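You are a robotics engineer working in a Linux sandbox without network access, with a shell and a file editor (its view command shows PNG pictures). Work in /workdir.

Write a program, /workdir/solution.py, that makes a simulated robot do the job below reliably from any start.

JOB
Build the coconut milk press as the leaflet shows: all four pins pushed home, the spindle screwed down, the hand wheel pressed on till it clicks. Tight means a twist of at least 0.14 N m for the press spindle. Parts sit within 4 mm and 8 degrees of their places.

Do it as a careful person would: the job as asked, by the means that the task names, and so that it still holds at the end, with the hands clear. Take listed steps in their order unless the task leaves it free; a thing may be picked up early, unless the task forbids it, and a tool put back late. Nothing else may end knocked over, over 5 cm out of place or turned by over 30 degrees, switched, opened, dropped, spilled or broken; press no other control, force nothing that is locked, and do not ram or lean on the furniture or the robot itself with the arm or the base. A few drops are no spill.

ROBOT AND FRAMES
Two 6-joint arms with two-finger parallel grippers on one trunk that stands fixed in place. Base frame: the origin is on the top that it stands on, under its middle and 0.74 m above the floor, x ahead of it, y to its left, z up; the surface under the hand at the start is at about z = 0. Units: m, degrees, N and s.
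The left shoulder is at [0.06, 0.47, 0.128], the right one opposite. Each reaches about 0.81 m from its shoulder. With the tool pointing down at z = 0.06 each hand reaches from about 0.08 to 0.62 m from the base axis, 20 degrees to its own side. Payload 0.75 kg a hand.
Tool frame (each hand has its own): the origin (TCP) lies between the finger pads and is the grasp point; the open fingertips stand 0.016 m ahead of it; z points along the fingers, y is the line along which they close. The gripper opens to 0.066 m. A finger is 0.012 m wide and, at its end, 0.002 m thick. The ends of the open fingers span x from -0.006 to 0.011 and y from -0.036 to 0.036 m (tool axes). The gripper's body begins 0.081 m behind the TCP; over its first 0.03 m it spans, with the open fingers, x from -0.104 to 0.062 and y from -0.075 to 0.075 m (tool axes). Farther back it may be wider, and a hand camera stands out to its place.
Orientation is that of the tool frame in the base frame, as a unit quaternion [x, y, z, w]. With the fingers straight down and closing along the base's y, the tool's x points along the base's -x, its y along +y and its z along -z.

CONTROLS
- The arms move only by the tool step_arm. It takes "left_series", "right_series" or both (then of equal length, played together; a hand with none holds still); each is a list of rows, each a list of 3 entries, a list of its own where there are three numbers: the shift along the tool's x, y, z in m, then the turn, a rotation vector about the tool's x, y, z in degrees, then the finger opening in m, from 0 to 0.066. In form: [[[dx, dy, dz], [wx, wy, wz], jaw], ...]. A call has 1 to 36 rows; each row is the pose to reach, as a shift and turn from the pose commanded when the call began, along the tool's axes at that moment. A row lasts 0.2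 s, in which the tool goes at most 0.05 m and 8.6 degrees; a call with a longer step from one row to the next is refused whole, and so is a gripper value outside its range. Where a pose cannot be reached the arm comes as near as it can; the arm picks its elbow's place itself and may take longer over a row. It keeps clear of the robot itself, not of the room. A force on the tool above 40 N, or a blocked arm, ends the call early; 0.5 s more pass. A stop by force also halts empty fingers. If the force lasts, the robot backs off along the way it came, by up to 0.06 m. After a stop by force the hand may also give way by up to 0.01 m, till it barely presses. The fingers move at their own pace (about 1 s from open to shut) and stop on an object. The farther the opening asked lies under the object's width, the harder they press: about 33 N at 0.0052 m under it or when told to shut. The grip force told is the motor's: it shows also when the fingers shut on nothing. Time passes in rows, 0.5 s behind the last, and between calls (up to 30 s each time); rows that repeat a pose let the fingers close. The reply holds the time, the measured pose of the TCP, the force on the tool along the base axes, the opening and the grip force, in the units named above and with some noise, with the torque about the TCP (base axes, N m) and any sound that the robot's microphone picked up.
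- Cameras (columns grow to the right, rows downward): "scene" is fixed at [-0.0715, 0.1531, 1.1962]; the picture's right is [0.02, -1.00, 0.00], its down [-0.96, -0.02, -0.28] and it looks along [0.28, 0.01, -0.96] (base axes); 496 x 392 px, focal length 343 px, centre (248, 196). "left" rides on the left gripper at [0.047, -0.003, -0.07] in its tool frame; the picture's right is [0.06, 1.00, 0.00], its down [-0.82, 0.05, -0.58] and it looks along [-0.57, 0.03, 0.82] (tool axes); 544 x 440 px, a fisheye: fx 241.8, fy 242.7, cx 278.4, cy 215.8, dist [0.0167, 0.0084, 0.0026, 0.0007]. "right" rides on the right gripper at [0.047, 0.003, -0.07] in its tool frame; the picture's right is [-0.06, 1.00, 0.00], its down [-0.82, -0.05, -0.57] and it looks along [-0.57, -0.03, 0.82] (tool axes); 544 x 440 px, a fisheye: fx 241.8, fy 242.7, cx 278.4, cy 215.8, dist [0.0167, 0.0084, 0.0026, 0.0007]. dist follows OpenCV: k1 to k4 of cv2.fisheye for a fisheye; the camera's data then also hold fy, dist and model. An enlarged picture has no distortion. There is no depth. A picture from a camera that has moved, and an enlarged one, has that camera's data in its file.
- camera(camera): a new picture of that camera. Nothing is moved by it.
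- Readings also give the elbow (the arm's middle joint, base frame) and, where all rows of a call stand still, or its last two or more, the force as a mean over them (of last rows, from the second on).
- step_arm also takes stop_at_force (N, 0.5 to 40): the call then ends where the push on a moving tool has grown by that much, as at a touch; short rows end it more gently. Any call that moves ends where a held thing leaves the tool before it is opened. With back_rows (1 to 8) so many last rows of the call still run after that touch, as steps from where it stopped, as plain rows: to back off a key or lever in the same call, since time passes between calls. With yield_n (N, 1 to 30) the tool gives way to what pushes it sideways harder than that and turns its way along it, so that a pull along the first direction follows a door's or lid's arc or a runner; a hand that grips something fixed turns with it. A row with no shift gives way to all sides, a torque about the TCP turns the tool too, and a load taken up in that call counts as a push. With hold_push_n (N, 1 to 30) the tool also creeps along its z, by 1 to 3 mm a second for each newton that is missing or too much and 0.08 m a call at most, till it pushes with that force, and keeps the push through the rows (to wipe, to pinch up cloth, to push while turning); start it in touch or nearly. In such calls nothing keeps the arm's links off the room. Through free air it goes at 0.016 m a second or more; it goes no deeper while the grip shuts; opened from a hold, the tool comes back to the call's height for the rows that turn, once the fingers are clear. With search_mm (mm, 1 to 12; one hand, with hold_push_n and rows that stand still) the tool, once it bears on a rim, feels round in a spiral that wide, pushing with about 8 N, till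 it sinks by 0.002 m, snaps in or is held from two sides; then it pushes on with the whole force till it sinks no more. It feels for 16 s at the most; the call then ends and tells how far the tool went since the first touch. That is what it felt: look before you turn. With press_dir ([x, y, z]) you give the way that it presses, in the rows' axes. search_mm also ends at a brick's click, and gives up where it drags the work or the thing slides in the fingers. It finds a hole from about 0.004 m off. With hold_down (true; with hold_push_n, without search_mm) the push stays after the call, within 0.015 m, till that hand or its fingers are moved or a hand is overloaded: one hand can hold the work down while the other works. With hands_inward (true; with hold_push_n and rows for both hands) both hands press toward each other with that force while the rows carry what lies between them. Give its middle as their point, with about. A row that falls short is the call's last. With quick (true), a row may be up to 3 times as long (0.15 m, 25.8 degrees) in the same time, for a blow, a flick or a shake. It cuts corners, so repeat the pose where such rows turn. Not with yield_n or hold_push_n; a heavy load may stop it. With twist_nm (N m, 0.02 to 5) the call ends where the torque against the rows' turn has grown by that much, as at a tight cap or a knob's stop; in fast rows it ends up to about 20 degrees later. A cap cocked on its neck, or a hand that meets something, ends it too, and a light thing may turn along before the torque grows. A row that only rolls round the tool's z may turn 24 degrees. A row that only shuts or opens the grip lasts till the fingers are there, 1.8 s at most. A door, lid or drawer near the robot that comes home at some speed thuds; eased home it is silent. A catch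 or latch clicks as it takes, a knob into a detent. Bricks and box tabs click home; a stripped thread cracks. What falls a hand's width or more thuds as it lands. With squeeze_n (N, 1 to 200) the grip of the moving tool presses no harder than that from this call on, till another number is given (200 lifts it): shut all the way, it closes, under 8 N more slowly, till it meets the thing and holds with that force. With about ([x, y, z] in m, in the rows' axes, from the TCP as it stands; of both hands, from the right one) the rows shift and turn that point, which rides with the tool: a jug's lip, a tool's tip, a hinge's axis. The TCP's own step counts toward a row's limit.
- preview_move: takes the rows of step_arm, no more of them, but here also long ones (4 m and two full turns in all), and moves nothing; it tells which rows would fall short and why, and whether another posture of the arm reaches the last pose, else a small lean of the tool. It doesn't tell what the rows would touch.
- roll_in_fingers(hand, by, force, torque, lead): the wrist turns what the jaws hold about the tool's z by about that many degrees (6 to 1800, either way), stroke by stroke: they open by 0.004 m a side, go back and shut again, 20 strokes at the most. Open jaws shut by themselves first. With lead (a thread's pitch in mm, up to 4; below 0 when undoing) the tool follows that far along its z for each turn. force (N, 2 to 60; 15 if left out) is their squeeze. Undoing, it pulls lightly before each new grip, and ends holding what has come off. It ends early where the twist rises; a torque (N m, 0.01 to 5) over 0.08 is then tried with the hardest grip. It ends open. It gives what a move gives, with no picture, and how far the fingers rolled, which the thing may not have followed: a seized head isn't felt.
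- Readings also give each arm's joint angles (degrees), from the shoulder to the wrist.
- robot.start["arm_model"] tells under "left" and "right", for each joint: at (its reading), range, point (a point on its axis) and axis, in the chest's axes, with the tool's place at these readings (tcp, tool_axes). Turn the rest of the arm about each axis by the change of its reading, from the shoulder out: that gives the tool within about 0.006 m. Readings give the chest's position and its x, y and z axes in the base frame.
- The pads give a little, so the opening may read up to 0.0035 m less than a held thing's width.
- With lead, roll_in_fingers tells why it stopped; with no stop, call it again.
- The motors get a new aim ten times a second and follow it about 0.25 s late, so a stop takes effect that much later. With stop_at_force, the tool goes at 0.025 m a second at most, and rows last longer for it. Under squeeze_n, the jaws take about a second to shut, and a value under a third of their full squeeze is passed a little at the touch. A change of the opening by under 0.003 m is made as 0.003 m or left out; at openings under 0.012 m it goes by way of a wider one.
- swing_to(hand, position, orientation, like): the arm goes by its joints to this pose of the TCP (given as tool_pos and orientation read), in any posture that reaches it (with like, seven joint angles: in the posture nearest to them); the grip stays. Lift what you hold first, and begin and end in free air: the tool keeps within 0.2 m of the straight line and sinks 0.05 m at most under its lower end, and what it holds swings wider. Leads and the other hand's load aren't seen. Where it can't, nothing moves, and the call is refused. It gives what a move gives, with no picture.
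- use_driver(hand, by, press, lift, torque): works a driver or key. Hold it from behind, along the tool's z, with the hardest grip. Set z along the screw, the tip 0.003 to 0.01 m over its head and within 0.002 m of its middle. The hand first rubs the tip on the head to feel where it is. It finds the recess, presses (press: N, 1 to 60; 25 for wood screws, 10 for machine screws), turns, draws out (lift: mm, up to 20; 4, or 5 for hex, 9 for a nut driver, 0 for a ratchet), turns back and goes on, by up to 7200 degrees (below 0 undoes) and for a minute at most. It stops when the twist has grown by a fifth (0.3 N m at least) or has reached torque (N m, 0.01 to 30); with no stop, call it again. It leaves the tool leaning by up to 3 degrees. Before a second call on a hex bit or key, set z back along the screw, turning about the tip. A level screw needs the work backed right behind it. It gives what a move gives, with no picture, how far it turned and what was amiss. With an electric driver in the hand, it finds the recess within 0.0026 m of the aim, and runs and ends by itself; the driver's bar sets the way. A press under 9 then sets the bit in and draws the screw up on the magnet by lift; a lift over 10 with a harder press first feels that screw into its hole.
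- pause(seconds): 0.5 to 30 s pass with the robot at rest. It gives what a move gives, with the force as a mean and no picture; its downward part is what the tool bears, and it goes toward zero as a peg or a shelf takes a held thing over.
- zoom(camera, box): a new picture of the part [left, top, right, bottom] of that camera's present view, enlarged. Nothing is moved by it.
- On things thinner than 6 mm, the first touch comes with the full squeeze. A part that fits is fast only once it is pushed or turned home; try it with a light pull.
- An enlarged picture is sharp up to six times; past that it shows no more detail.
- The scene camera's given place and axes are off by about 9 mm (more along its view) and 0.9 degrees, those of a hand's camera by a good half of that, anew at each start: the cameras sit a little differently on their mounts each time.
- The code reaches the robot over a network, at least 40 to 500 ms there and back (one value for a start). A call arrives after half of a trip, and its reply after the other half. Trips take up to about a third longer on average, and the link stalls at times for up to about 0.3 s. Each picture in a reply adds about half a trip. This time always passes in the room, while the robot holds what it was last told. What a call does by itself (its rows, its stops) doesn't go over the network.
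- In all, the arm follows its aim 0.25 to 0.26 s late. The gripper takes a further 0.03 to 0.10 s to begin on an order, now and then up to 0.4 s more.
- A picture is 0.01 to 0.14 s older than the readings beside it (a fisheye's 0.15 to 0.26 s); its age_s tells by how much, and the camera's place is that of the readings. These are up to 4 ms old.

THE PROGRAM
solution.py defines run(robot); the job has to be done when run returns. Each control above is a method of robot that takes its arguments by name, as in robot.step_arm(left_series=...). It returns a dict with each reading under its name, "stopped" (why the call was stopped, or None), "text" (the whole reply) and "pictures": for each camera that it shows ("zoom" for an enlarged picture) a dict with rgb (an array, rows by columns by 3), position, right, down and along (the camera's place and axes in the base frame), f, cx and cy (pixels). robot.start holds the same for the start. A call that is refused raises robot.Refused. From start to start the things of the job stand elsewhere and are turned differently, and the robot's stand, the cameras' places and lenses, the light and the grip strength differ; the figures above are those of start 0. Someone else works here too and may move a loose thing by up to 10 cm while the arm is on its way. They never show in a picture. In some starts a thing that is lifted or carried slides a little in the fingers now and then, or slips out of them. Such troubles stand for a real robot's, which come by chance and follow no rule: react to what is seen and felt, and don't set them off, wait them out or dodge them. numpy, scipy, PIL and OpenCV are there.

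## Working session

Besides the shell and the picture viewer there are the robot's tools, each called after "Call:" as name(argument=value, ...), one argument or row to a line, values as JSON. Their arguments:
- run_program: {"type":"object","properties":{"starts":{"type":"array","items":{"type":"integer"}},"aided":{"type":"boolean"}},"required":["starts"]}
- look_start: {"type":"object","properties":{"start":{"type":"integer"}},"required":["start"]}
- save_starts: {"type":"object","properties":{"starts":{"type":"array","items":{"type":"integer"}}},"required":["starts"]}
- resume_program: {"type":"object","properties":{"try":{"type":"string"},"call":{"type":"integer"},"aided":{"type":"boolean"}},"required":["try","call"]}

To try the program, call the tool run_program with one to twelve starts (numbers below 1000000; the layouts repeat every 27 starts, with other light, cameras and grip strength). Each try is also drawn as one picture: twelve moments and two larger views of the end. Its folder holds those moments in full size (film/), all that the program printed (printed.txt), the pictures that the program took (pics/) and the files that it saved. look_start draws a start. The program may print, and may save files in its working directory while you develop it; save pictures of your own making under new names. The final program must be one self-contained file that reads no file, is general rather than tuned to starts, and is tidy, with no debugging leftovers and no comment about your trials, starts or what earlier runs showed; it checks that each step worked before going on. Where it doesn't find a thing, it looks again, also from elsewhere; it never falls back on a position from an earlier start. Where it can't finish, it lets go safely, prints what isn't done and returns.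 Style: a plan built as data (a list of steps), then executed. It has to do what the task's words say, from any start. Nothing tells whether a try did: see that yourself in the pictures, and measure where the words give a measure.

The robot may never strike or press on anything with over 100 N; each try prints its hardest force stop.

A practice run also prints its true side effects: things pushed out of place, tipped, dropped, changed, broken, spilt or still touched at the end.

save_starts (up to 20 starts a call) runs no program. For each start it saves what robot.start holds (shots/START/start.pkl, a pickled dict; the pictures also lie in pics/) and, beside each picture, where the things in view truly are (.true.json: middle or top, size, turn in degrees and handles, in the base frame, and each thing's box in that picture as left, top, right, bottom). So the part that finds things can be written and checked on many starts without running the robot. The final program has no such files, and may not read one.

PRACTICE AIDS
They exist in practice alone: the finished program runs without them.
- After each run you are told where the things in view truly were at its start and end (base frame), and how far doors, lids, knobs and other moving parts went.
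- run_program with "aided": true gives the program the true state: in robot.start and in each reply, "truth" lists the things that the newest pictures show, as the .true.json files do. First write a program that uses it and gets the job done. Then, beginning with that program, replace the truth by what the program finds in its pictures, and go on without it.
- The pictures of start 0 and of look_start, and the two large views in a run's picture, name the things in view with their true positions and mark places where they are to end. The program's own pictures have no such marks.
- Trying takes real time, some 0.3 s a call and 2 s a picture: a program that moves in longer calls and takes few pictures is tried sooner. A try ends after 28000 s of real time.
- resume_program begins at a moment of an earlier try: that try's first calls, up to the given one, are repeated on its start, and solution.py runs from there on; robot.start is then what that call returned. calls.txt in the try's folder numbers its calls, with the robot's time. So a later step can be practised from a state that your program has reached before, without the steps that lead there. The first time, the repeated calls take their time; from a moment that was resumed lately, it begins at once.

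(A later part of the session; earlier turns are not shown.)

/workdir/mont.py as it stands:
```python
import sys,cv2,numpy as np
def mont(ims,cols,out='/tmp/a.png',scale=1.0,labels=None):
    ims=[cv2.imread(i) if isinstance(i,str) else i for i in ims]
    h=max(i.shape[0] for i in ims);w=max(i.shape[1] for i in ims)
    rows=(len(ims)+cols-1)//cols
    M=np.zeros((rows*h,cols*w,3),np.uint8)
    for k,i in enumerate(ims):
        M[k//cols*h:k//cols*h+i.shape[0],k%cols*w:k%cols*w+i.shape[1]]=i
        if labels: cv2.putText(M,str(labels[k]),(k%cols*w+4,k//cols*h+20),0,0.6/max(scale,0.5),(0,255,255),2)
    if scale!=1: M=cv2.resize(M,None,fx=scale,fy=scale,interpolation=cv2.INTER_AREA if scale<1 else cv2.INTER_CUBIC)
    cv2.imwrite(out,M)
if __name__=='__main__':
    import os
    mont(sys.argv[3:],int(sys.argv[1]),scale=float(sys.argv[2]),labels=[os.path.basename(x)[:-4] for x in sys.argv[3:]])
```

```bash
cd /workdir; cat src/m_build.py src/n_run.py exp/devlog.py exp/off.py exp/why.py
```

```text
# ---------------------------------------------------------------- pressing and screwing

SCREW_PITCH, SCREW_GRIP, TIGHT = 2.0 * MM, 68 * MM, 0.15


class Builder(Fitter):
    """Finishes what the fitter leaves short of its place."""

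    def unseat(self, seat):
        self.scout.settled.discard(self.filled.pop(seat))

    def confirm(self, seat, hand, short, reach):
        """Tells whether a part that may have gone `reach` mm along its axis is at most `short` of its place."""
        name = self.filled[seat]
        if self.sits(name, seat, hand, short, own_doubt(self.bench.things[name], np.array([1, 1, reach]), 2)):
            return True
        if name not in self.bench.things or self.offset(name, seat)[0] > 0.005:
            self.unseat(seat)
        return False

    # ---- pressing

    def pusher(self, name, start, end, way):
        """The hand, its turn and the point of its shut fingertips that push best from start to end."""
        count, best = 2500, (np.inf, None, None, None)
        turns = (hinge(True, DICE.uniform(-110, 110, count)) @ hinge(False, -DICE.uniform(0, 80, count)) @ DOWN
                 @ hinge(True, DICE.uniform(-180, 180, count)))
        ahead = way @ turns[:, :3, :3]
        turns, ahead = turns[ahead[:, 2] > 0.5], ahead[ahead[:, 2] > 0.5]
        tips = np.c_[np.clip(25 * ahead[:, 0], -5, 7), np.zeros(len(ahead)), np.full(len(ahead), 17)] * MM
        turns[:, :3, 3] = -np.einsum('nij,nj->ni', turns[:, :3, :3], tips)
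        for hand in SIDE:
            obstacles = self.bench.obstacles(hand, [name], False)
            cost = 3 * (1 - ahead[:, 2]) + 4 * ahead[:, 1] ** 2
            for point, share in ((start - 0.025 * way, 0.3), (start, 0.3), (end, 0.5)):
                cost = cost + share * self.planner.costs(hand, moved(turns, point), obstacles, hand_balls(0.0), 3 * MM)
            i = cost.argmin()
            best = min(best, (cost[i], hand, turns[i], tips[i]), key=lambda option: option[0])
        if best[1] is None:
            raise Trouble('no hand reaches the %s to press it' % name)
        log('pusher', '%.1f' % best[0], best[1], way @ best[2][:3, :3])  # dev
        return best[1:]

    def press(self, seat, face, enough):
        """Pushes a part toward its place by a point on it, ever harder till `enough(newtons, metres left)`."""
        bench, name, way = self.bench, self.filled[seat], seat.way(self.bench)
        hand, turned, tip = self.pusher(name, carry(bench.pose(name), face), carry(seat.home(bench), face), way)
        arm, kind = bench.arms[hand], bench.things[name]
        before = moved(turned, carry(bench.pose(name), face) - 0.025 * way)
        self.venture = hand, before
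        bench.park(OTHER[hand])
        bench.go(hand, arm.solve(before))
        bench.inspect(hand, seat.host)
        bench.inspect(hand, name, own_doubt(kind, 2, 2))
        start = carry(bench.pose(name), face)
        end = start + way * self.offset(name, seat)[1]
        end += (np.eye(3) - np.outer(way, way)) @ (carry(seat.home(bench), face) - end) / 2
        self.retreats[hand] = before, 0.0
        arm.grip(0.0)
        arm.line(moved(turned, start - 0.004 * way), 0.008)
        arm.settle(moved(turned, start - 0.003 * way), tip, 0.8 * MM, 3)
        force, left = 0.0, (end - carry(arm.pose, tip)) @ way
        with contextlib.suppress(Stopped):
            while force < 33:
                step = np.clip(left, 0.001, 0.008)
                arm.line(moved(turned, end - way * (left - step)), 0.004, np.r_[way, np.cross(turned[:3, :3] @ tip, way)] * force)
                earlier, left = left, (end - carry(arm.pose, tip)) @ way
                log('  press', force, (carry(arm.pose, tip) - end) / MM, bench.link.reply[hand + '_wrist_force'])  # dev
                if enough(force, left):
                    break
                force += 4 * (earlier - left < 0.5 * step or left < 0.001)
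        self.belief.put(name, moved(kind.nearest(seat.home(bench), bench.pose(name)), -way * max(left, 0)), own_doubt(kind, 3, 2))
        arm.line(moved(turned, end - way * (max(left, 0) + 0.025)), 0.008)
        del self.retreats[hand]
        arm.grip(OPEN)
        return hand

    def push_home(self, seat):
        for firm in (12, 24):
            hand = self.press(seat, np.zeros(3), lambda force, left: force >= firm and left < 1.5 * MM)
            if self.confirm(seat, hand, 1.5 * MM, 8):
                return
            if seat not in self.filled:
                break
        raise Trouble('a pin does not go home')

    def click_on(self, seat):
        link = self.bench.link
        link.sounds = ''
        hand = self.press(seat, np.array([0, 0, 30 * MM]), lambda force, left: 'snap' in link.sounds or 'click' in link.sounds)
        if not self.confirm(seat, hand, 2.5 * MM, 3):
            raise Trouble('the wheel does not go on')

    # ---- screwing

    def spanner(self, name):
        """The hand and its tool poses, about the spindle's collar, for the best clockwise stroke."""
        yaws, options = np.arange(720, 0, -5.0), []
        collar = carry(self.bench.pose(name), SCREW_GRIP * EZ)
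        for hand in SIDE:
            obstacles = self.bench.obstacles(hand, [name], False)
            for tilt in (10, 20, 28, 36, 45):
                for flip in HALF_ROUND:
                    turns = hinge(True, yaws) @ turn(EY, tilt) @ DOWN @ flip @ frame(None, -PAD)
                    tools = moved(turns, collar)
                    cost = self.planner.costs(hand, tools, obstacles, hand_balls(0.045))
                    cost[1:][np.abs(np.diff(posture(hand, tools), axis=0)).max(1) > 14] = np.inf
                    for count in (9, 15, 21, 27, 33):
                        worst = np.lib.stride_tricks.sliding_window_view(cost, count).max(1)
                        first = worst.argmin()
                        options.append((worst[first] + 130 / count, hand, turns[first:first + count]))
        cost, hand, turns = min(options, key=lambda option: option[0])
        if not np.isfinite(cost):
            raise Trouble('no hand can turn the spindle')
        log('spanner %.1f' % cost, hand, len(turns), 'tilt %.0f' % angle(turns[0, :3, 2], -EZ))  # dev
        return hand, turns

    def stroke(self, name, hand, turns, torque):
        """Grips the collar, turns it till the stroke ends or the torque is there, and opens; tells the degrees."""
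        arm, collar = self.bench.arms[hand], carry(self.bench.pose(name), SCREW_GRIP * EZ)
        tools, whole = moved(turns, collar), 5.0 * (len(turns) - 1)
        here = np.argmin([gap(tool, arm.pose)[1] for tool in tools])
        arm.follow(arm.solve(tools[here::-1]))
        arm.settle(tools[0], PAD, 0.7 * MM, 2)
        arm.grip(0.0)
        if not self.grips(name, hand):
            raise Trouble('the hand missed the spindle')
        tools[:, 2, 3] -= np.linspace(0, whole / 360 * SCREW_PITCH, len(tools))
        try:
            arm.follow(arm.solve(tools[1:]), push(-EZ, 3), twist_nm=torque)
            arm.relax()
            degrees = None
        except Stopped:
            degrees = gap(tools[0], arm.pose)[1]
        log('stroke', degrees, self.bench.link.reply[hand + '_wrist_torque'], self.bench.link.reply[hand + '_wrist_force'])  # dev
        arm.grip(0.044)
        arm.regain()
        return degrees

    def screw_down(self, seat):
        """Turns the spindle, stroke by stroke, till it bears on the plunger and twice holds against the wrist."""
        bench, name = self.bench, self.filled[seat]
        hand, turns = self.spanner(name)
        arm, kind, held = bench.arms[hand], bench.things[name], 0
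        middle = moved(turns[len(turns) // 2], carry(bench.pose(name), SCREW_GRIP * EZ))
        self.venture = hand, middle
        bench.park(OTHER[hand])
        arm.jaw = OPEN
        bench.go(hand, arm.solve(middle @ shift(z=-0.045)))
        heights = []
        while held < 2:
            bench.inspect(hand, seat.host)
            self.belief.loosen(name, own_doubt(kind, np.array([0.2, 0.2, 0.8]), 0.2))
            bench.inspect(hand, name, own_doubt(kind, np.array([0.5, 0.5, 2]), 0.5))
            heights.append(self.offset(name, seat)[1])
            if len(heights) > 3 * 360 / (5 * len(turns)) and heights[-int(3 * 360 / (5 * len(turns))) - 1] - heights[-1] < SCREW_PITCH / 2:
                if heights[-1] < 1.5 * MM:
                    break
                raise Trouble('the spindle turns without going down')
            if len(heights) == 1:
                self.retreats[hand], arm.jaw = (middle @ shift(z=-0.045), 0.044), 0.044
                arm.line(moved(turns[len(turns) // 2], carry(bench.pose(name), SCREW_GRIP * EZ)), 0.008)
            stopped = self.stroke(name, hand, turns, TIGHT * (1 + 0.45 * held)) is not None
            self.retreats[hand] = arm.pose @ shift(z=-0.045), 0.044
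            held = held + 1 if stopped and heights[-1] < 2.5 * MM else 0
        arm.line(self.retreats.pop(hand)[0], 0.01)
        arm.grip(OPEN)
        if not self.confirm(seat, hand, 2 * MM, 1):
            raise Trouble('the spindle is not down')


# ---------------------------------------------------------------- the plan

def at(x, y, z):
    return shift(x * MM, y * MM, z * MM)


def pin_seat(host, y, z):
    return Seat(host, at(-45, y, z) @ turn(EY, 90), depth=24, play=1.8, way=EX, lead=76.5, short=32.5, force=8)


Step = collections.namedtuple('Step', 'words part seat finish', defaults=[None])

PLAN = [
    Step('stand the cup in its ring', 'cup', Seat('base', at(CUP_X, 0, PLATE), depth=5.3, play=1.4)),
    Step('set the pan on the pedestal, spout over the cup', 'pan', Seat('base', at(0, 0, 46.3), depth=5, play=1.4)),
    Step('lay the drain disc in the pan', 'disc', Seat('base', at(0, 0, 53.1), depth=15.2, play=2)),
    Step('stand the sleeve on the disc', 'sleeve', Seat('disc', at(0, 0, 5), depth=6, play=2)),
    Step('lower the plunger into the sleeve', 'plunger', Seat('sleeve', at(0, 0, 6), depth=52, play=1.5)),
    Step('stand the right upright in its mortise', 'upright', Seat('base', at(0, -POST_Y, 16.1), depth=30, play=1.8)),
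    Step('stand the left upright in its mortise', 'upright', Seat('base', at(0, POST_Y, 16.1), depth=30, play=1.8)),
    Step('lay the beam on the uprights', 'beam', Seat('base', at(0, 0, 158.1), depth=30, play=1.8)),
    Step('push the lower right pin home', 'pin', pin_seat('base', -POST_Y, 31.2), Builder.push_home),
    Step('push the lower left pin home', 'pin', pin_seat('base', POST_Y, 31.2), Builder.push_home),
    Step('push the upper right pin home', 'pin', pin_seat('beam', -POST_Y, 15), Builder.push_home),
    Step('push the upper left pin home', 'pin', pin_seat('beam', POST_Y, 15), Builder.push_home),
    Step('screw the spindle down tight', 'spindle', Seat('beam', at(0, 0, -22.6), depth=40, play=1.5, short=14.5),
         Builder.screw_down),
    Step('press the hand wheel on till it clicks', 'wheel', Seat('beam', at(0, 0, 49.7), depth=5, play=1.2, short=8.7),
         Builder.click_on),
]


def persist(builder, action, tries):
    """Does something, clearing up and beginning anew after each trouble; tells whether it worked."""
    for attempt in range(tries):
        try:
            if attempt:
                builder.recover()
            action()
            return True
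        except (Trouble, builder.bench.link.robot.Refused) as trouble:
            print('Trouble: %s.' % trouble)
            log('TROUBLE', trouble)  # dev
    return False


def carry_out(builder, step):
    if step.seat not in builder.filled:
        builder.fit(KINDS[step.part], step.seat)
    if step.finish:
        step.finish(builder, step.seat)
    builder.venture = None


def run(robot):
    robot = Counted(robot)  # dev
    builder = Builder(robot) if fresh(robot) else None  # dev: builder = Builder(robot)
    builder, first = resumed(robot, builder)  # dev
    undone = list(PLAN)
    del undone[:max(first, 0)]  # dev
    if first >= 0 or persist(builder, builder.scout.begin, 3):  # dev: if persist(builder, builder.scout.begin, 3):
        checkpoint(builder, len(PLAN) - len(undone))  # dev
        while undone and persist(builder, lambda: carry_out(builder, undone[0]), 7):
            undone.pop(0)
            checkpoint(builder, len(PLAN) - len(undone))  # dev
    persist(builder, lambda: [builder.recover()] + [builder.bench.park(hand) for hand in SIDE], 4)
    for step in undone:
        print('Not done: %s.' % step.words)
    if not undone:
        print('The press is built.')
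    finale(builder)  # dev


import pickle, os, time
np.set_printoptions(suppress=True,linewidth=170,precision=1)
def six(M): return np.r_[M[:3,3]*1000,np.degrees(rotvec(M))].round(1)
LOGF=[None]; CALLS=[0]; SEEN=[]
def log(*a):
    if LOGF[0] is None: LOGF[0]=open('log.txt','w')
    LOGF[0].write('%d '%CALLS[0]+' '.join(map(str,a))+'\n'); LOGF[0].flush()
def seen(bench,view,name,shape,others,hidden,m,good,jolted):
    cam=bench.pose((view.camera,'camera')); k=len(SEEN); SEEN.append(0)
    log('   see#%d'%k,view.camera,name,'q%.2f w%d s%.1f'%(m.quality,m.weight,m.surprise),six(inv(bench.pose(name))@m.pose),('' if good else 'BAD')+('JOLT' if jolted else ''))
    with open('seen.pkl','ab') as f:
        pickle.dump(dict(k=k,name=name,camera=view.camera,jpg=cv2.imencode('.jpg',view.rgb,[1,96])[1],f=view.focal,c=view.centre,cam=cam,prior=bench.pose(name),cov=bench.belief.spread(name,(view.camera,'camera')),found=m.pose,q=m.quality,widths=view.widths,
            things={n:(kd.name,bench.pose(n)) for n,kd in bench.things.items()},tools={h:bench.pose(h) for h in SIDE},joints={h:bench.belief.wrist(h)[0] for h in SIDE}),f)
class Counted:
    def __init__(s,robot): s.r=robot; s.start=robot.start; s.Refused=robot.Refused; s.truth=None
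    def __getattr__(s,n):
        def f(**k):
            CALLS[0]+=1; r=getattr(s.r,n)(**k)
            if r.get('truth'): s.truth=r['truth']
            snd=[l for l in r.get('text','').split('\n') if any(w in l for w in('sound','heard','click','thud','crack'))]
            if snd: log('SOUND',snd)
            open('texts.txt','a').write('#%d %s\n%s\n'%(CALLS[0],n,r.get('text','')))
            return r
        return f
TRUE={'steel cup':('cup',0),'spouted drip pan':('pan',90),'drain disc':('disc',0),'perforated sleeve':('sleeve',0),'wooden plunger':('plunger',0),'pine upright':('upright',-90),'cross beam':('beam',90),'cross pin':('pin',90),'press spindle':('spindle',90),'hand wheel':('wheel',30),'upright holder':('holder',90),'pin rest':('rest',90)}
def true_poses(things):
    out=[]
    for t in things:
        if t['name'] not in TRUE: continue
        k,dy=TRUE[t['name']]; K=KINDS[k]; P=shift(*t['centre'][:2])@turn(EZ,t['yaw']+dy)
        if k=='pin': P=P@shift(-0.038,0,0.014)@turn(EY,90)
        elif k=='upright' and t['tilt']>45: P=P@turn(EZ,90)@K.rests[1 if t['foot_top_z'][1]<0.028 else 2]
        else: P=P@K.rests[0]
        out.append((k,P))
    return out
def register():
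    import sys,types
    m=sys.modules['devmod']=types.ModuleType('devmod')
    for n,c in list(globals().items()):
        if isinstance(c,type) and c.__module__ in (__name__,'devmod'): c.__module__='devmod'; setattr(m,n,c)
def shared():
    return {**{'kind:'+n:k for n,k in KINDS.items()},**{'seat:%d'%i:s.seat for i,s in enumerate(PLAN)}}
def checkpoint(builder,tag):
    register(); bench=builder.bench; ids={id(v):k for k,v in shared().items()}; ids[id(bench.link.robot)]='robot'
    class P(pickle.Pickler):
        def persistent_id(s,o): return ids.get(id(o))
    field=bench.clutter.field; bench.clutter.field=None
    with open('cp_%s.pkl'%tag,'wb') as f: P(f).dump((builder,CALLS[0]))
    bench.clutter.field=field
    log('CHECKPOINT',tag,'call',CALLS[0],'clock',bench.link.reply.get('clock'),'cpu %.0f'%time.process_time())
def resumed(robot,builder):
    if builder is not None: return builder,-1
    path=open('/workdir/exp/resume.txt').read().strip(); register(); S=shared(); S['robot']=robot
    class U(pickle.Unpickler):
        def persistent_load(s,k): return S[k]
    builder,CALLS[0]=U(open(path,'rb')).load(); builder.bench.clutter=Clutter(builder.bench.clutter.heights)
    return builder,int(path.split('cp_')[1][:-4])
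def fresh(robot): return robot.start['clock']<1
def finale(builder):
    b=builder.bench
    v=b.eyes.look('scene',carry(b.pose('base'),[(x,y,z) for x in (-0.13,0.06) for y in (-0.13,0.13) for z in (0,0.25)]),0.01)
    cv2.imwrite('final.jpg',v.rgb[:,:,::-1]); log('END cpu %.0f'%time.process_time())
def truth_vs(bench,name):
    T=[P for k,P in true_poses(bench.link.robot.truth or []) if k==bench.things[name].name]
    raw=[t for t in bench.link.robot.truth or [] if TRUE.get(t['name'],(0,))[0]==bench.things[name].name]
    if raw:
        t=min(raw,key=lambda t:norm(np.array(t['centre'])-carry(bench.pose(name),bench.things[name].shape.middle)))
        log('TRUTH',name,t['centre'],t['yaw'],t['tilt'],t['foot_top_z'],'belief',(carry(bench.pose(name),bench.things[name].shape.middle)*1000).round(1))
def charted(scout,finders):
    h=scout.bench.clutter.heights; im=cv2.applyColorMap(np.clip(h/0.3*255,0,255).astype(np.uint8),cv2.COLORMAP_JET); im[h==0]=40; im[(h==0)&(scout.tops>0)]=90
    im=cv2.resize(im,None,fx=5,fy=5,interpolation=cv2.INTER_NEAREST)
    for n,k in scout.bench.things.items():
        for p in carry(scout.bench.pose(n),k.skin[:,:3]): cv2.circle(im,tuple(((p[:2]-SQUARES[0,0,:2])/SQUARE*5+2)[::-1].astype(int)),1,(255,255,255),-1)
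    cv2.imwrite('chart%d.png'%CALLS[0],im[::-1,::-1])
    for i,f in enumerate(finders):
        o=f.view.rgb[:,:,::-1].copy(); o[(f.covered>0)&(cv2.erode(f.covered,np.ones((3,3)))==0)]=(0,0,255); cv2.imwrite('view%d_%d.jpg'%(CALLS[0],i),o)
def truth_all(bench):
    T=true_poses(bench.link.robot.truth or [])
    log('ERR',' '.join('%s:%.0f'%(n.replace(' ',''),1000*min([norm((carry(P,k.shape.middle)-carry(bench.pose(n),k.shape.middle))[:2]) for kk,P in T if kk==k.name]+[0.999])) for n,k in bench.things.items()))
exec(open('/workdir/exp/dev.py').read())
exec(open('/workdir/exp/devlog.py').read())
def log(*a): print(*a)
def load(path):
    register(); S=shared(); S['robot']=None
    class U(pickle.Unpickler):
        def persistent_load(s,k): return S[k]
    builder,_=U(open(path,'rb')).load(); builder.bench.clutter=Clutter(builder.bench.clutter.heights)
    return builder
exec(open('/workdir/exp/off.py').read())
def why(path,name,k,hand='left'):
    B=load('/workdir/runs/%s.pkl'%path); b=B.bench; K=b.things[name]
    P=b.pose(name)@K.levelling(b.pose(name)); print(path,name,six(P))
    ob=b.obstacles(hand,[name],False); balls=hand_balls(K.jaw); names=[n for n in b.things if n!=name]+['trunk','foot','foot']
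    T=P@K.grasps; q=posture(hand,inv(ob.mount)@T); lee=leeway(q); ok=(T[:,2,2]<0.1)&(lee>-3)
    rows=[]
    for t,qq,l in zip(T[ok],q[ok],lee[ok]):
        pts=carry(t,balls[:,:3]); d={n:(s.distance(carry(inv(p),pts))-balls[:,3]).min() for n,(s,p) in zip(names,ob.bodies)}
        d['clutter']=(b.clutter.distance(pts)-balls[:,3]).min(); d['floor']=(pts[:,2]-balls[:,3]).min()
        n=min(d,key=d.get); rows.append((d[n]*1000,n,t[:3,2],qq.round(),l))
    for r in sorted(rows,key=lambda r:-r[0])[:5]: print('  %.1f'%r[0],*r[1:4],'%.0f'%r[4])
    hops,starts,ends=B.planner.direct(name,PLAN[k].seat,0.045*EZ)
    print('  starts',{h:(int(np.isfinite(v).sum()),v.min()) for h,v in starts.items()},'ends',{h:(int(np.isfinite(v).sum()),v.min()) for h,v in ends.items()})
if __name__=='__main__':
  why('030_start0/cp_12','spindle',12); why('030_start7/cp_12','spindle',12); why('030_start6/cp_11','pin 4',11); why('030_start12/cp_7','beam',7)
```

```bash
cd /workdir; cat src/g_motion.py src/e_arm.py
```

```text
# ---------------------------------------------------------------- moving an arm

OPEN = 0.066
SAG = np.array([0, 0.18, 0.095, 0.53, 0.1, 0])
DRAG, DRAG_LOAD = np.array([0.11, 0.4, 0.4, 0.11, 0.2, 0.17]), np.array([0, 0.085, 0, 0, 0, 0])
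SOFTNESS = np.array([0.33, 0.21, 0.13, 0.67, 0.37, 0.7])


class Trouble(Exception):
    """A step didn't go as planned."""


class Stopped(Trouble):
    """The robot ended a move early."""


class Link:
    """Calls the robot and hands each reply's readings to the belief."""

    def __init__(self, robot, belief):
        self.robot, self.belief, self.sounds = robot, belief, ''
        self.note(robot.start)

    def hear(self, reply):
        self.sounds += str(reply.get('heard') or '')
        return reply

    def note(self, reply):
        self.reply = reply
        for hand in SIDE:
            self.belief.read(hand, read_joints(reply, hand))
        return reply

    def call(self, name, **arguments):
        return self.note(self.hear(getattr(self.robot, name)(**arguments)))


class Arm:
    """Moves an arm's true joints and tool, making up for its sag and friction."""

    def __init__(self, link, hand):
        self.link, self.belief, self.hand = link, link.belief, hand
        self.jaw, self.load = OPEN, np.zeros(6)
        self.learnt, self.way = np.zeros((2, 6)), np.zeros(6)
        self.aim, self.sure = tool_at(hand, self.order(self.q, self.way)), False

    @property
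    def q(self):
        return self.belief.wrist(self.hand)[0]

    @property
    def pose(self):
        return self.belief.pose(self.hand)

    @property
    def width(self):
        return self.link.reply[self.hand + '_width']

    def order(self, q, way, wrench=0.0):
        """The joint aim that holds the true joints at q, coming this way and pushing with this wrench."""
        weight = weight_torque(self.hand, q)
        lag = way * (DRAG + DRAG_LOAD * np.abs(weight)) + ((1 - way) * self.learnt[0] + (1 + way) * self.learnt[1]) / 2
        push = SOFTNESS * (levers(self.hand, q).T @ (self.load + wrench))
        return q - self.belief.error(self.hand, q) - SAG * weight + lag + push

    def solve(self, pose):
        return posture(self.hand, inv(self.belief.value[self.hand, 'mount']) @ pose @ inv(self.belief.value[self.hand]))

    def send(self, orders, **options):
        """Plays joint aims as rows, with more rows where a step is too long."""
        poses = [self.aim]
        for pose in tool_at(self.hand, np.array(orders)):
            start, (metres, degrees) = poses[-1], gap(poses[-1], pose)
            count = int(max(metres / 0.048, degrees / 8.3)) + 1
            poses += [blend(start, pose, (k + 1) / count) for k in range(count)]
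        for first in range(1, len(poses), 36):
            steps = [untwist(inv(self.aim) @ pose) for pose in poses[first:first + 36]]
            rows = [[step[:3].tolist(), np.degrees(step[3:]).tolist(), float(self.jaw)] for step in steps]
            self.play(rows, **options)
            self.aim = poses[first + len(rows) - 1]

    def play(self, rows, **options):
        reply = self.link.call('step_arm', **{self.hand + '_series': rows}, **options)
        if reply['stopped']:
            self.aim, self.sure = read_tool(reply, self.hand), False
            raise Stopped('the %s arm was %s' % (self.hand, reply['stopped']))
        if 'out of reach' in reply['text']:
            self.aim, self.sure = tool_at(self.hand, self.order(self.q, self.way)), False
            raise Trouble('the %s arm fell short of its aim' % self.hand)

    def regain(self):
        """After a stop, swings on the spot, so that the aim is known exactly again."""
        if not self.sure:
            self.learnt[:] = 0
            aim = tool_at(self.hand, self.order(self.q, np.zeros(6)))
            with contextlib.suppress(self.link.robot.Refused):
                self.link.call('swing_to', hand=self.hand, position=aim[:3, 3].tolist(), like=np.insert(self.q, 2, 0).tolist(),
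                               orientation=Rotation.from_matrix(aim[:3, :3]).as_quat().tolist())
                self.aim, self.sure = aim, True

    def follow(self, path, wrench=0.0, **options):
        """Runs through postures, a row each, and eases the joints at the end so that they don't creep on."""
        path = np.vstack([self.q, path])
        orders = []
        for before, q in zip(path, path[1:]):
            self.way = np.tanh((q - before) / 0.03)
            orders.append(self.order(q, self.way, wrench))
        self.send(orders + orders[-1:] * 2 + [self.order(path[-1], 0.3 * self.way, wrench)], **options)

    def travel(self, way):
        """Straight joint moves from one posture to the next, each eased in and out."""
        path = []
        for start, end in zip(way, way[1:]):
            count = int(max(joint_length(self.hand, start, end) / 0.026, np.abs(end - start).max() / 5.5)) + 2
            path += [start + (end - start) * (1 - np.cos(np.pi * (k + 1) / count)) / 2 for k in range(count)]
        self.follow(np.array(path))

    def line(self, pose, pace=0.015, wrench=0.0):
        """A straight move that slows down toward its end; `pace` is the metres of a row."""
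        start, (metres, degrees) = self.pose, gap(self.pose, pose)
        count = int(max(metres / pace, degrees / 5)) + 1
        parts = np.sin(np.arange(1, count + 1) / count * np.pi / 2)
        path = self.solve(np.array([blend(start, pose, part) for part in parts]))
        if leeway(path).min() < -5:
            raise Trouble('the %s arm cannot reach that far' % self.hand)
        self.follow(path, wrench)

    def stir(self, pose, way, radius, force):
        """Presses along `way` while the tool goes once round a small circle about the pose."""
        u = unit(np.cross(way, (0.3, 0.9, 0.2)))
        rounds = [radius * (u * np.cos(a) + np.cross(way, u) * np.sin(a)) for a in np.radians(np.arange(0, 400, 36))]
        self.follow(self.solve(np.array([frame(None, off) @ pose for off in rounds + [np.zeros(3)]])), np.r_[way * force, 0, 0, 0])

    def nudge(self, pose, point, wrench=0.0):
        """One correcting move, by as few joints as will bring the point (tool frame) to its place."""
        now, q = self.pose, self.q
        slope = np.radians(adjoint(frame(None, -now[:3, :3] @ point)) @ levers(self.hand, q))
        weights = np.r_[1, 1, 0.6, 0.05, 0.05, 0.05] / MM
        miss = np.r_[carry(pose, point) - carry(now, point), rotvec(pose[:3, :3] @ now[:3, :3].T)] * weights
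        slope = slope * weights[:, None]
        steps = SUBSETS * np.linalg.solve(SUBSETS[:, :, None] * (slope.T @ slope) * SUBSETS[:, None] + 0.05 * np.eye(6),
                                          (SUBSETS * (slope.T @ miss))[..., None])[..., 0]
        noise = SUBSETS @ ((slope ** 2).sum(0) * 0.05 ** 2)
        step = steps[(((steps @ slope.T - miss) ** 2).sum(1) + noise).argmin()]
        way = np.sign(step)
        self.send([self.order(q + step, way, wrench)] * 3 + [self.order(q + step, 0.3 * way, wrench)])
        return way, q + step - self.q

    def learn(self, way, short):
        for side, moved in enumerate((way < -0.5, way > 0.5)):
            self.learnt[side] += moved * np.clip(0.6 * short, -0.4, 0.4)

    def settle(self, pose, point=np.zeros(3), tolerance=0.5 * MM, tries=10):
        """Corrects the tool in free air till a point that rides with it lies at its place."""
        for k in range(tries):
            miss = (carry(pose, point) - carry(self.pose, point)) * (1, 1, 0.5)
            if norm(miss) < tolerance * (1 + 0.1 * k) and gap(pose, self.pose)[1] < 1.0 + 0.1 * k:
                return k
            self.learn(*self.nudge(pose, point))
        return tries

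    def grip(self, jaw, **options):
        self.jaw = jaw
        self.play([[[0, 0, 0], [0, 0, 0], float(jaw)]] * 3, **options)

    def relax(self):
        """Lets the joints rest where they are, pressing on nothing."""
        self.send([self.order(self.q, np.zeros(6))] * 2)


SUBSETS = (np.arange(64)[:, None] >> np.arange(6) & 1).astype(float)


# ---------------------------------------------------------------- looking

def fisheye(lens, xy):
    radius = np.linalg.norm(xy, axis=-1, keepdims=True) + 1e-9
    theta = np.arctan(radius)
    bent = theta * (1 + sum(k * theta ** (2 * i + 2) for i, k in enumerate(lens['dist'])))
    return xy * bent / radius * (lens['f'], lens['fy']) + (lens['cx'], lens['cy'])


class Eyes:
    """Takes enlarged pictures of chosen places."""

    def __init__(self, link):
        self.link, self.belief = link, link.belief
        self.lenses = link.robot.start['pictures']
        self.given = {hand: inv(read_tool(link.reply, hand)) @ read_camera(self.lenses[hand]) for hand in SIDE}
        self.given['scene'] = read_camera(self.lenses['scene'])
        for camera in self.given:
            self.doubt_camera(camera)

    def doubt_camera(self, camera):
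        name = camera, 'camera'
        cov = doubt(np.array([4, 4, 8]), 0.6) if camera in SIDE else doubt(np.array([9, 9, 18]), 1.0)
        self.belief.put(name, self.belief.value.get(name, self.given[camera]), cov, camera if camera in SIDE else None)

    def pose(self, camera):
        return self.belief.pose((camera, 'camera'))

    def zoom(self, camera, box):
        height, width = self.lenses[camera]['rgb'].shape[:2]
        box = np.clip(np.round(box), 0, (width, height) * 2).astype(int)
        if min(box[2:] - box[:2]) < 12:
            return None
        picture = self.link.hear(self.link.robot.zoom(camera=camera, box=box.tolist()))['pictures']['zoom']
        if camera in SIDE:
            self.belief.read(camera, posture(camera, read_camera(picture) @ inv(self.given[camera])))
        view = View(picture['rgb'], picture['f'], (picture['cx'] - 0.5, picture['cy'] - 0.5), camera)
        view.readings = dict(self.belief.readings)
        view.widths = {hand: self.link.reply[hand + '_width'] for hand in SIDE}
        return view

    def look(self, camera, points, margin):
        """A picture that holds the points (base frame) with a margin in metres, as far as the camera sees them."""
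        local = carry(inv(self.pose(camera)), points)
        depth = np.maximum(local[:, 2:], 0.02)
        xy, lens = local[:, :2] / depth, self.lenses[camera]
        low, high = np.clip([(xy - margin / depth).min(0), (xy + margin / depth).max(0)], -1.5, 1.5)
        if camera not in SIDE:
            half = max((high - low) / (2.53, 2)) * np.array([1.265, 1])
            corners = ((low + high) / 2 + [-half, half]) * lens['f'] + (lens['cx'], lens['cy'])
            return self.zoom(camera, corners.ravel())
        half = max(max(high - low) / 2, 0.17)
        corners = fisheye(lens, (low + high) / 2 + half * np.array([(-1, -1), (1, -1), (1, 1), (-1, 1)]))
        return self.zoom(camera, [corners[[0, 3], 0].max(), corners[:2, 1].max(), corners[1:3, 0].min(), corners[2:, 1].min()])

    def panorama(self, points, detail=1.1 * MM):
        """The scene camera's view of the points, put together from enlarged pictures."""
        lens, local = self.lenses['scene'], carry(inv(self.pose('scene')), points)
        size, centre = np.array(lens['rgb'].shape[1::-1]), np.array([lens['cx'], lens['cy']])
        pixels = local[:, :2] / local[:, 2:] * lens['f'] + centre
        pixels = pixels[((pixels > 0) & (pixels < size)).all(1)]
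        tile = np.round(size * min(detail * lens['f'] / np.median(local[:, 2]), 1))
        low, high = np.maximum(pixels.min(0) - 4, 0), np.minimum(pixels.max(0) + 4, size)
        scale = size[0] / tile[0]
        rgb = np.zeros((*((high - low) * scale).astype(int)[::-1], 3), np.uint8)
        focal, middle = lens['f'] * scale, (centre - low) * scale - 0.5
        starts = [np.linspace(a, max(a, b - t), int(np.ceil((b - a) / (t - 3)))) for a, b, t in zip(low, high, tile)]
        for corner in np.minimum([(u, v) for u in starts[0] for v in starts[1]], size - tile):
            if (np.abs(pixels - corner - tile / 2) < tile / 2).all(1).any():
                part = self.zoom('scene', np.r_[corner, corner + tile])
                warp = np.c_[np.eye(2) * focal / part.focal, middle - part.centre * focal / part.focal]
                cv2.warpAffine(part.rgb, warp, rgb.shape[1::-1], rgb, borderMode=cv2.BORDER_TRANSPARENT)
        view = View(rgb, focal, middle, 'scene')
        view.readings, view.widths = part.readings, part.widths
        return view


# ---------------------------------------------------------------- the arms' joints (degrees)

SIDE = {'left': -1.0, 'right': 1.0}
OTHER = {'left': 'right', 'right': 'left'}
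LINKS = np.array([(0, 0, 0), (0, 0, 0), (0.05955, 0, 0.3), (0, 0, 0.3), (0, 0, 0), (0, 0, 0), (0, 0, 0.1998)])
ROLLS = np.array([True, False, False, True, False, True])
LOWEST, HIGHEST = np.array([-150, -85, 22, -165, 10, -168]), np.array([150, 66, 160, 165, 121, 168])
MASSES = np.array([0, 0.79, 0.32, 0.41, 0.115, 0.85])
CENTRES = np.array([(0, 0, 0), (0, 0, 0.2), (0, 0, 0.106), (0, 0, -0.05), (0, 0, 0.047), (0.01, 0, 0.11)])


def shoulder(hand):
    return np.array([0.06, -0.47 * SIDE[hand], 0.128])


def hinge(roll, degrees):
    """Rotations about z (a roll) or y, for any number of angles."""
    cos, sin = np.cos(np.radians(degrees)), np.sin(np.radians(degrees))
    i, j = (0, 1) if roll else (2, 0)
    result = np.tile(np.eye(4), np.shape(degrees) + (1, 1))
    result[..., i, i], result[..., j, j], result[..., j, i], result[..., i, j] = cos, cos, sin, -sin
    return result


def chain(hand, q):
    """The frames of the six links and of the tool, for any number of postures."""
    frames = [frame(None, shoulder(hand))]
    for k, roll in enumerate(ROLLS):
        link = hinge(roll, q[..., k] * (SIDE[hand] if roll else 1))
        link[..., :3, 3] = LINKS[k]
        frames.append(frames[-1] @ link)
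    return np.stack(frames[1:] + [frames[-1] @ frame(None, LINKS[6])], -3)


def tool_at(hand, q):
    return chain(hand, q)[..., 6, :, :]


def posture(hand, tool):
    """The elbow-up postures that reach the tool poses; NaN where there is none."""
    side, upper, fore = SIDE[hand], norm(LINKS[2]), norm(LINKS[3])
    wrist = tool[..., :3, 3] - LINKS[6, 2] * tool[..., :3, 2] - shoulder(hand)
    reach = np.linalg.norm(wrist, axis=-1)
    waist = np.degrees(np.arctan2(wrist[..., 1], wrist[..., 0]))
    with np.errstate(invalid='ignore'):
        lean = np.arccos(wrist[..., 2] / reach)
        first = np.degrees(lean - np.arccos((upper ** 2 + reach ** 2 - fore ** 2) / (2 * upper * reach))
                           - np.arctan2(LINKS[2, 0], LINKS[2, 2]))
        second = np.degrees(lean + np.arccos((fore ** 2 + reach ** 2 - upper ** 2) / (2 * fore * reach)))
    w = np.swapaxes(hinge(True, waist) @ hinge(False, second), -1, -2)[..., :3, :3] @ tool[..., :3, :3]
    rest = np.degrees([side * np.arctan2(w[..., 1, 2], w[..., 0, 2]), np.arccos(np.clip(w[..., 2, 2], -1, 1)),
                       side * np.arctan2(w[..., 2, 1], -w[..., 2, 0])])
    return np.stack([side * waist, first, second - first, *rest], -1)


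def leeway(q):
    """How many degrees the postures stay inside the joints' useful range."""
    return np.nan_to_num(np.minimum(q - LOWEST, HIGHEST - q).min(-1), nan=-99.0)


def joint_axes(hand, frames):
    return np.where(ROLLS[:, None], SIDE[hand] * frames[:6, :3, 2], frames[:6, :3, 1])


def levers(hand, q):
    """The tool's shift and turn in the base frame for a radian of each joint."""
    frames = chain(hand, q)
    axes = joint_axes(hand, frames)
    return np.c_[np.cross(axes, frames[6, :3, 3] - frames[:6, :3, 3]), axes].T


def weight_torque(hand, q):
    frames = chain(hand, q)
    centres = np.einsum('kij,kj->ki', frames[:6, :3, :3], CENTRES) + frames[:6, :3, 3]
    beyond = np.triu(np.ones((6, 6))) * MASSES
    moment = beyond @ centres - beyond.sum(1, keepdims=True) * frames[:6, :3, 3]
    return (np.cross(moment, -9.81 * EZ) * joint_axes(hand, frames)).sum(1)


def read_tool(reply, hand):
    return frame(Rotation.from_quat(reply[hand + '_orientation']).as_matrix(), reply[hand + '_tool_pos'])


def read_joints(reply, hand):
    """The joint readings, refined by the finer reading of the tool's place."""
    q, tool = np.delete(np.array(reply[hand + '_joint angles'], float), 2), read_tool(reply, hand)
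    now = tool_at(hand, q)
    trust = np.r_[np.full(3, 1 / (0.06 * MM)), np.full(3, 1 / np.radians(0.05))]
    miss = np.r_[tool[:3, 3] - now[:3, 3], rotvec(tool[:3, :3] @ now[:3, :3].T)] * trust
    slope = np.radians(levers(hand, q)) * trust[:, None]
    return q + np.linalg.solve(slope.T @ slope + np.eye(6) / 0.05 ** 2, slope.T @ miss)


def read_camera(picture):
    u, _, v = np.linalg.svd(np.array([picture['right'], picture['down'], picture['along']], float).T)
    return frame(u @ v, picture['position'])


# ---------------------------------------------------------------- what is believed, and how surely

JOINT_DOUBT = np.array([1.4, 0.7, 0.7, 3.2, 2.0, 2.8])
GIVE, GIVE_DOUBT = np.array([0, 0, -0.07, 0.15, 0.1, 0]), np.array([0.01, 0.04, 0.06, 0.2, 0.2, 0.1])
MOUNT_DOUBT, SLACK = doubt(np.array([5, 4, 3]), 0.4), doubt(0.4, 0.1)


class Belief:
    """A Kalman filter over the arms' errors and over frames that hang from one another."""

    def __init__(self):
        self.value, self.parent, self.index, self.cov = {}, {}, {}, np.zeros((0, 0))
        self.readings, self.wrists = {}, {}

    def put(self, name, value, cov, parent=None):
        if name not in self.index:
            self.index[name] = slice(len(self.cov), len(self.cov) + 6)
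            self.cov = np.pad(self.cov, (0, 6))
        part = self.index[name]
        self.value[name], self.parent[name] = value, parent
        self.cov[part], self.cov[:, part] = 0, 0
        self.cov[part, part] = cov

    def doubt_arm(self, hand):
        """Starts afresh on an arm's errors, from the best values so far."""
        self.put((hand, 'offset'), self.value.get((hand, 'offset'), np.zeros(6)), np.diag(JOINT_DOUBT ** 2))
        self.put((hand, 'give'), GIVE.copy(), np.diag(GIVE_DOUBT ** 2))
        link = adjoint(frame(None, shoulder(hand)))
        self.put((hand, 'mount'), np.eye(4), link @ MOUNT_DOUBT @ link.T)
        self.put(hand, np.eye(4), SLACK)
        self.wrists.pop(hand, None)

    def read(self, hand, q):
        """Takes in new readings; what the arm's model leaves over fades as the arm moves on."""
        kept = np.exp(-norm(q - self.readings.get(hand, q)) / 35)
        part = self.index[hand]
        self.cov[part] *= kept
        self.cov[:, part] *= kept
        self.cov[part, part] += (1 - kept ** 2) * SLACK
        self.value[hand], self.readings[hand] = twist(untwist(self.value[hand]) * kept), q
        self.wrists.pop(hand, None)

    def error(self, hand, q):
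        return self.value[hand, 'offset'] + self.value[hand, 'give'] * weight_torque(hand, q)

    def wrist(self, hand):
        """The arm's true joints, the tool pose that they give and its slopes."""
        if hand not in self.wrists:
            q = self.readings[hand] + self.error(hand, self.readings[hand])
            tool = tool_at(hand, q)
            slope = adjoint(frame(tool[:3, :3].T)) @ np.radians(levers(hand, q))
            self.wrists[hand] = q, tool, slope, weight_torque(hand, q)
        return self.wrists[hand]

    def pose(self, name):
        if name is None:
            return np.eye(4)
        if name in SIDE:
            return self.value[name, 'mount'] @ self.wrist(name)[1] @ self.value[name]
        return self.pose(self.parent[name]) @ self.value[name]

    def jacobian(self, name):
        result = np.zeros((6, len(self.cov)))
        if name in SIDE:
            tool, slope, torque = self.wrist(name)[1:]
            result[:, self.index[name, 'mount']] = adjoint(inv(tool))
            result[:, self.index[name, 'offset']], result[:, self.index[name, 'give']] = slope, slope * torque
        elif name is not None:
            result = adjoint(inv(self.value[name])) @ self.jacobian(self.parent[name])
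        if name is not None:
            result[:, self.index[name]] += np.eye(6)
        return result

    def between(self, name, other):
        """How the twist of one frame, seen from another, follows the state."""
        return self.jacobian(name) - adjoint(inv(self.pose(name)) @ self.pose(other)) @ self.jacobian(other)

    def spread(self, name, other=None):
        link = self.between(name, other)
        return link @ self.cov @ link.T

    def hang(self, name, parent):
        """From now on the frame moves with another parent."""
        link, part = self.between(name, parent), self.index[name]
        self.value[name], self.parent[name] = inv(self.pose(parent)) @ self.pose(name), parent
        row = link @ self.cov
        self.cov[part], self.cov[:, part] = row, row.T
        self.cov[part, part] = row @ link.T

    def relabel(self, name, like):
        """Describes a frame by another that is fixed to it."""
        link, part = adjoint(inv(like)), self.index[name]
        self.value[name] = self.value[name] @ like
        self.cov[part] = link @ self.cov[part]
        self.cov[:, part] = self.cov[:, part] @ link.T

    def loosen(self, name, cov):
        self.cov[self.index[name], self.index[name]] += cov

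    def take(self, name, camera, found, noise):
        """Takes in a match of the frame, made with the prior spread(name, camera) + noise."""
        link = self.between(name, camera)
        before = link @ self.cov @ link.T + noise
        gain = np.linalg.solve(before, link @ self.cov).T
        step = gain @ untwist(inv(self.pose(name)) @ found.pose)
        self.cov = self.cov - gain @ (before - np.linalg.inv(np.linalg.inv(before) + found.information)) @ gain.T
        self.cov = (self.cov + self.cov.T) / 2
        for key, part in self.index.items():
            value = self.value[key]
            self.value[key] = value + step[part] if value.ndim == 1 else value @ twist(step[part])
        self.wrists.clear()
```

```bash
cd /workdir; cat exp/stats.py; python3 exp/stats.py 030 | cut -c1-220; cat lg.sh; cat exp/ed.py exp/dev.py
```

```text
import sys,glob,re
for f in sorted(glob.glob('/workdir/runs/%s*/log.txt'%sys.argv[1]),key=lambda f:int(f.split('start')[1].split('/')[0])):
    out=[];cur=None
    for l in open(f):
        p=l.split()
        if 'in hand' in l: out.append([last,0])
        m=re.search(r'see#\d+ \w+ (\w+)',l)
        if m: last=m.group(1)
        if len(p)>1 and p[1]=='hover' and out: out[-1][1]+=1
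        if len(p)>1 and p[1]=='TROUBLE': out.append(['!',1])
    print(f.split('/')[3][4:],' '.join(n[:3]+(str(k) if k!=1 else '') for n,k in out))
start0 cup pan dis dis sle ! plu upr upr bea pin pin pin pin pin ! ! ! ! ! ! !
start2 cup pan dis2 sle plu upr upr bea pin pin pin ! ! ! pin spi whe
start3 cup pan dis sle plu upr ! upr bea ! ! ! pin pin pin pin pin spi whe
start4 
start5 cup pan dis sle plu upr upr bea pin pin pin pin pin spi spi whe
start6 cup pan dis dis sle plu upr upr bea pin pin ! pin ! ! ! ! ! ! !
start7 cup pan pan dis sle plu upr upr bea pin pin pin pin pin ! ! ! ! ! ! !
start8 cup pan dis sle ! plu upr upr3 bea pin pin8 !2 pin pin pin pin spi whe
start9 cup pan pan dis sle ! plu upr upr bea pin pin pin pin2 pin spi whe
start10 cup pan dis sle plu upr upr bea pin pin2 pin ! pin pin spi whe
start11 cup pan dis sle plu upr upr bea pin pin pin pin pin ! spi whe
start12 cup pan dis sle plu upr upr ! ! ! ! ! ! !
#!/bin/bash
# lg.sh RUN [from-pattern] [width]
sed -n "/${2:-.}/,\$p" /workdir/runs/$1*/log.txt | sed -E 's/np.float64\(([^)]*)\)/\1/g; s/ +/ /g; s/\[ /[/g' | cut -c1-${3:-170}
def sub(f,a,b,c=1):
    f='/workdir/'+f; s=open(f).read(); assert a in s,(f,a); open(f,'w').write(s.replace(a,b) if c==0 else s.replace(a,b,c))
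def between(f,a,b,new):
    """replace from the start of a up to (not including) b; b=None: to the end"""
    f='/workdir/'+f; s=open(f).read(); i=s.index(a); j=s.index(b,i+1) if b else len(s); open(f,'w').write(s[:i]+new+s[j:])
import os
os.environ.setdefault('OMP_NUM_THREADS','1'); os.environ.setdefault('OPENBLAS_NUM_THREADS','1')
import glob,sys,pickle,time,json
sys.path.insert(0,'/workdir')
import mont
exec(compile(''.join(open(f).read() for f in sorted(glob.glob('/workdir/src/[a-y]_*.py'))),'/tmp/all.py','exec'))
open('/tmp/all.py','w').write(''.join(open(f).read() for f in sorted(glob.glob('/workdir/src/[a-y]_*.py'))))
np.set_printoptions(suppress=True,linewidth=170,precision=2)
def campose(p):
    U,_,V=np.linalg.svd(np.array([p['right'],p['down'],p['along']]).T); return frame(U@V,p['position'])
def mkview(p): return View(p['rgb'],p['f'],np.array([p['cx'],p['cy']])-0.5,'cam')
def rpose(r,h): return frame(Rotation.from_quat(r[h+'_orientation']).as_matrix(),r[h+'_tool_pos'])
def draw(view,camera,shape,pose,others=(),im=None,col=(0,0,255),hidden=FINGER):
    if im is None: im=view.rgb[:,:,::-1].copy()
    o=Outline(view,camera,shape,pose,others,3.0,hidden)
    for a in o.pixels: cv2.circle(im,tuple(np.round(a*16).astype(int)),10,col,-1,cv2.LINE_AA,4)
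    return im
def six(M): return np.r_[M[:3,3]*1000,np.degrees(rotvec(M))]
```

```bash
cd /workdir; awk '/CHECKPOINT 2 /,/CHECKPOINT 5 /' runs/030_start8/log.txt | grep -v -e "see#.*scene" | cut -c1-150 | grep -e hover -e off -e CHECK -e hops -e "in hand"
```

```text
161 CHECKPOINT 2 call 161 clock 400.8 cpu 62
165 hops [('disc', 'r', 'base', 4.3)] tilt 30
177 in hand [-0.  -0.4  0.2  0.1  0.2  0.2] 0.0116
187 hover [0. 0. 0.]
187      off [-0.1 -0.5 17. ] [2.3, 2.2, -1.2]
188      off [-0.3  0.3 12.1] [2.0, 3.4, -0.8]
189      off [-2.1 -0.  12.5] [2.0, 3.4, -0.8]
189      off [-2.1 -0.  12.5] [2.0, 3.4, -0.8]
190      off [-0.1  0.4  2.3] [2.9, 2.2, 1.5]
191      off [0.4 1.1 0.5] [2.9, 3.9, 1.9]
197    offset disc [-1.5  0.2  0.6] 0.1 deg
197 CHECKPOINT 3 call 197 clock 461.6 cpu 65
201 hops [('sleeve', 'l', 'disc', 9.6), ('sleeve', 'r', 'disc', 3.6)] tilt 30
211 in hand [-3.7  0.7  1.  -0.6 -0.3  0. ] 0.0034
223 hover [0. 0. 0.]
223      off [-0.2 -0.4  7.7] [-1.1, -1.3, -3.1]
224      off [-0.2  1.   4.2] [3.5, 6.8, 0.8]
225      off [0.4 1.5 4. ] [6.1, 9.9, 1.9]
226      off [-0.8 -0.2  2.3] [6.0, 7.9, 1.4]
227      off [-2.2 -0.5  2.6] [6.0, 7.9, 1.4]
227      off [-2.2 -0.5  2.6] [6.0, 7.9, 1.4]
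228      off [-1.1 -0.6 -0.5] [-5.6, -10.2, -3.9]
234    offset sleeve [-1.1  0.   0.1] 0.1 deg
234 CHECKPOINT 4 call 234 clock 527.0 cpu 67
236 hops [('plunger', 'l', 'sleeve', 2.1)] tilt 10
256 hops [('plunger', 'l', 'sleeve', 2.9)] tilt 10
268 in hand [ 0.3 -0.2  0.  -0.1 -0.2 -0.4] 0.0266
277 hover [0. 0. 0.]
277      off [-0.2  0.1 53.5] [-2.1, 1.6, -4.1]
278      off [ 0.1 -0.2 48.7] [0.4, 0.1, -2.0]
279      off [ 0.5 -0.9 49.2] [0.4, 0.1, -2.0]
279      off [ 0.5 -0.9 49.2] [0.4, 0.1, -2.0]
280      off [ 0.8 -0.5 37.5] [2.3, -1.1, -1.6]
281      off [-0.5 -0.3 26.1] [-2.1, 2.7, -2.7]
282      off [-0.3 -0.3 14.9] [-3.8, 5.0, -3.2]
283      off [-0.1 -0.   4.5] [-1.5, 2.1, -0.8]
284      off [ 0.3  0.2 -0.3] [-2.8, 2.6, -1.8]
290    offset plunger [ 0.4 -0.4  0. ] 0.2 deg
290 CHECKPOINT 5 call 290 clock 647.8 cpu 73
```

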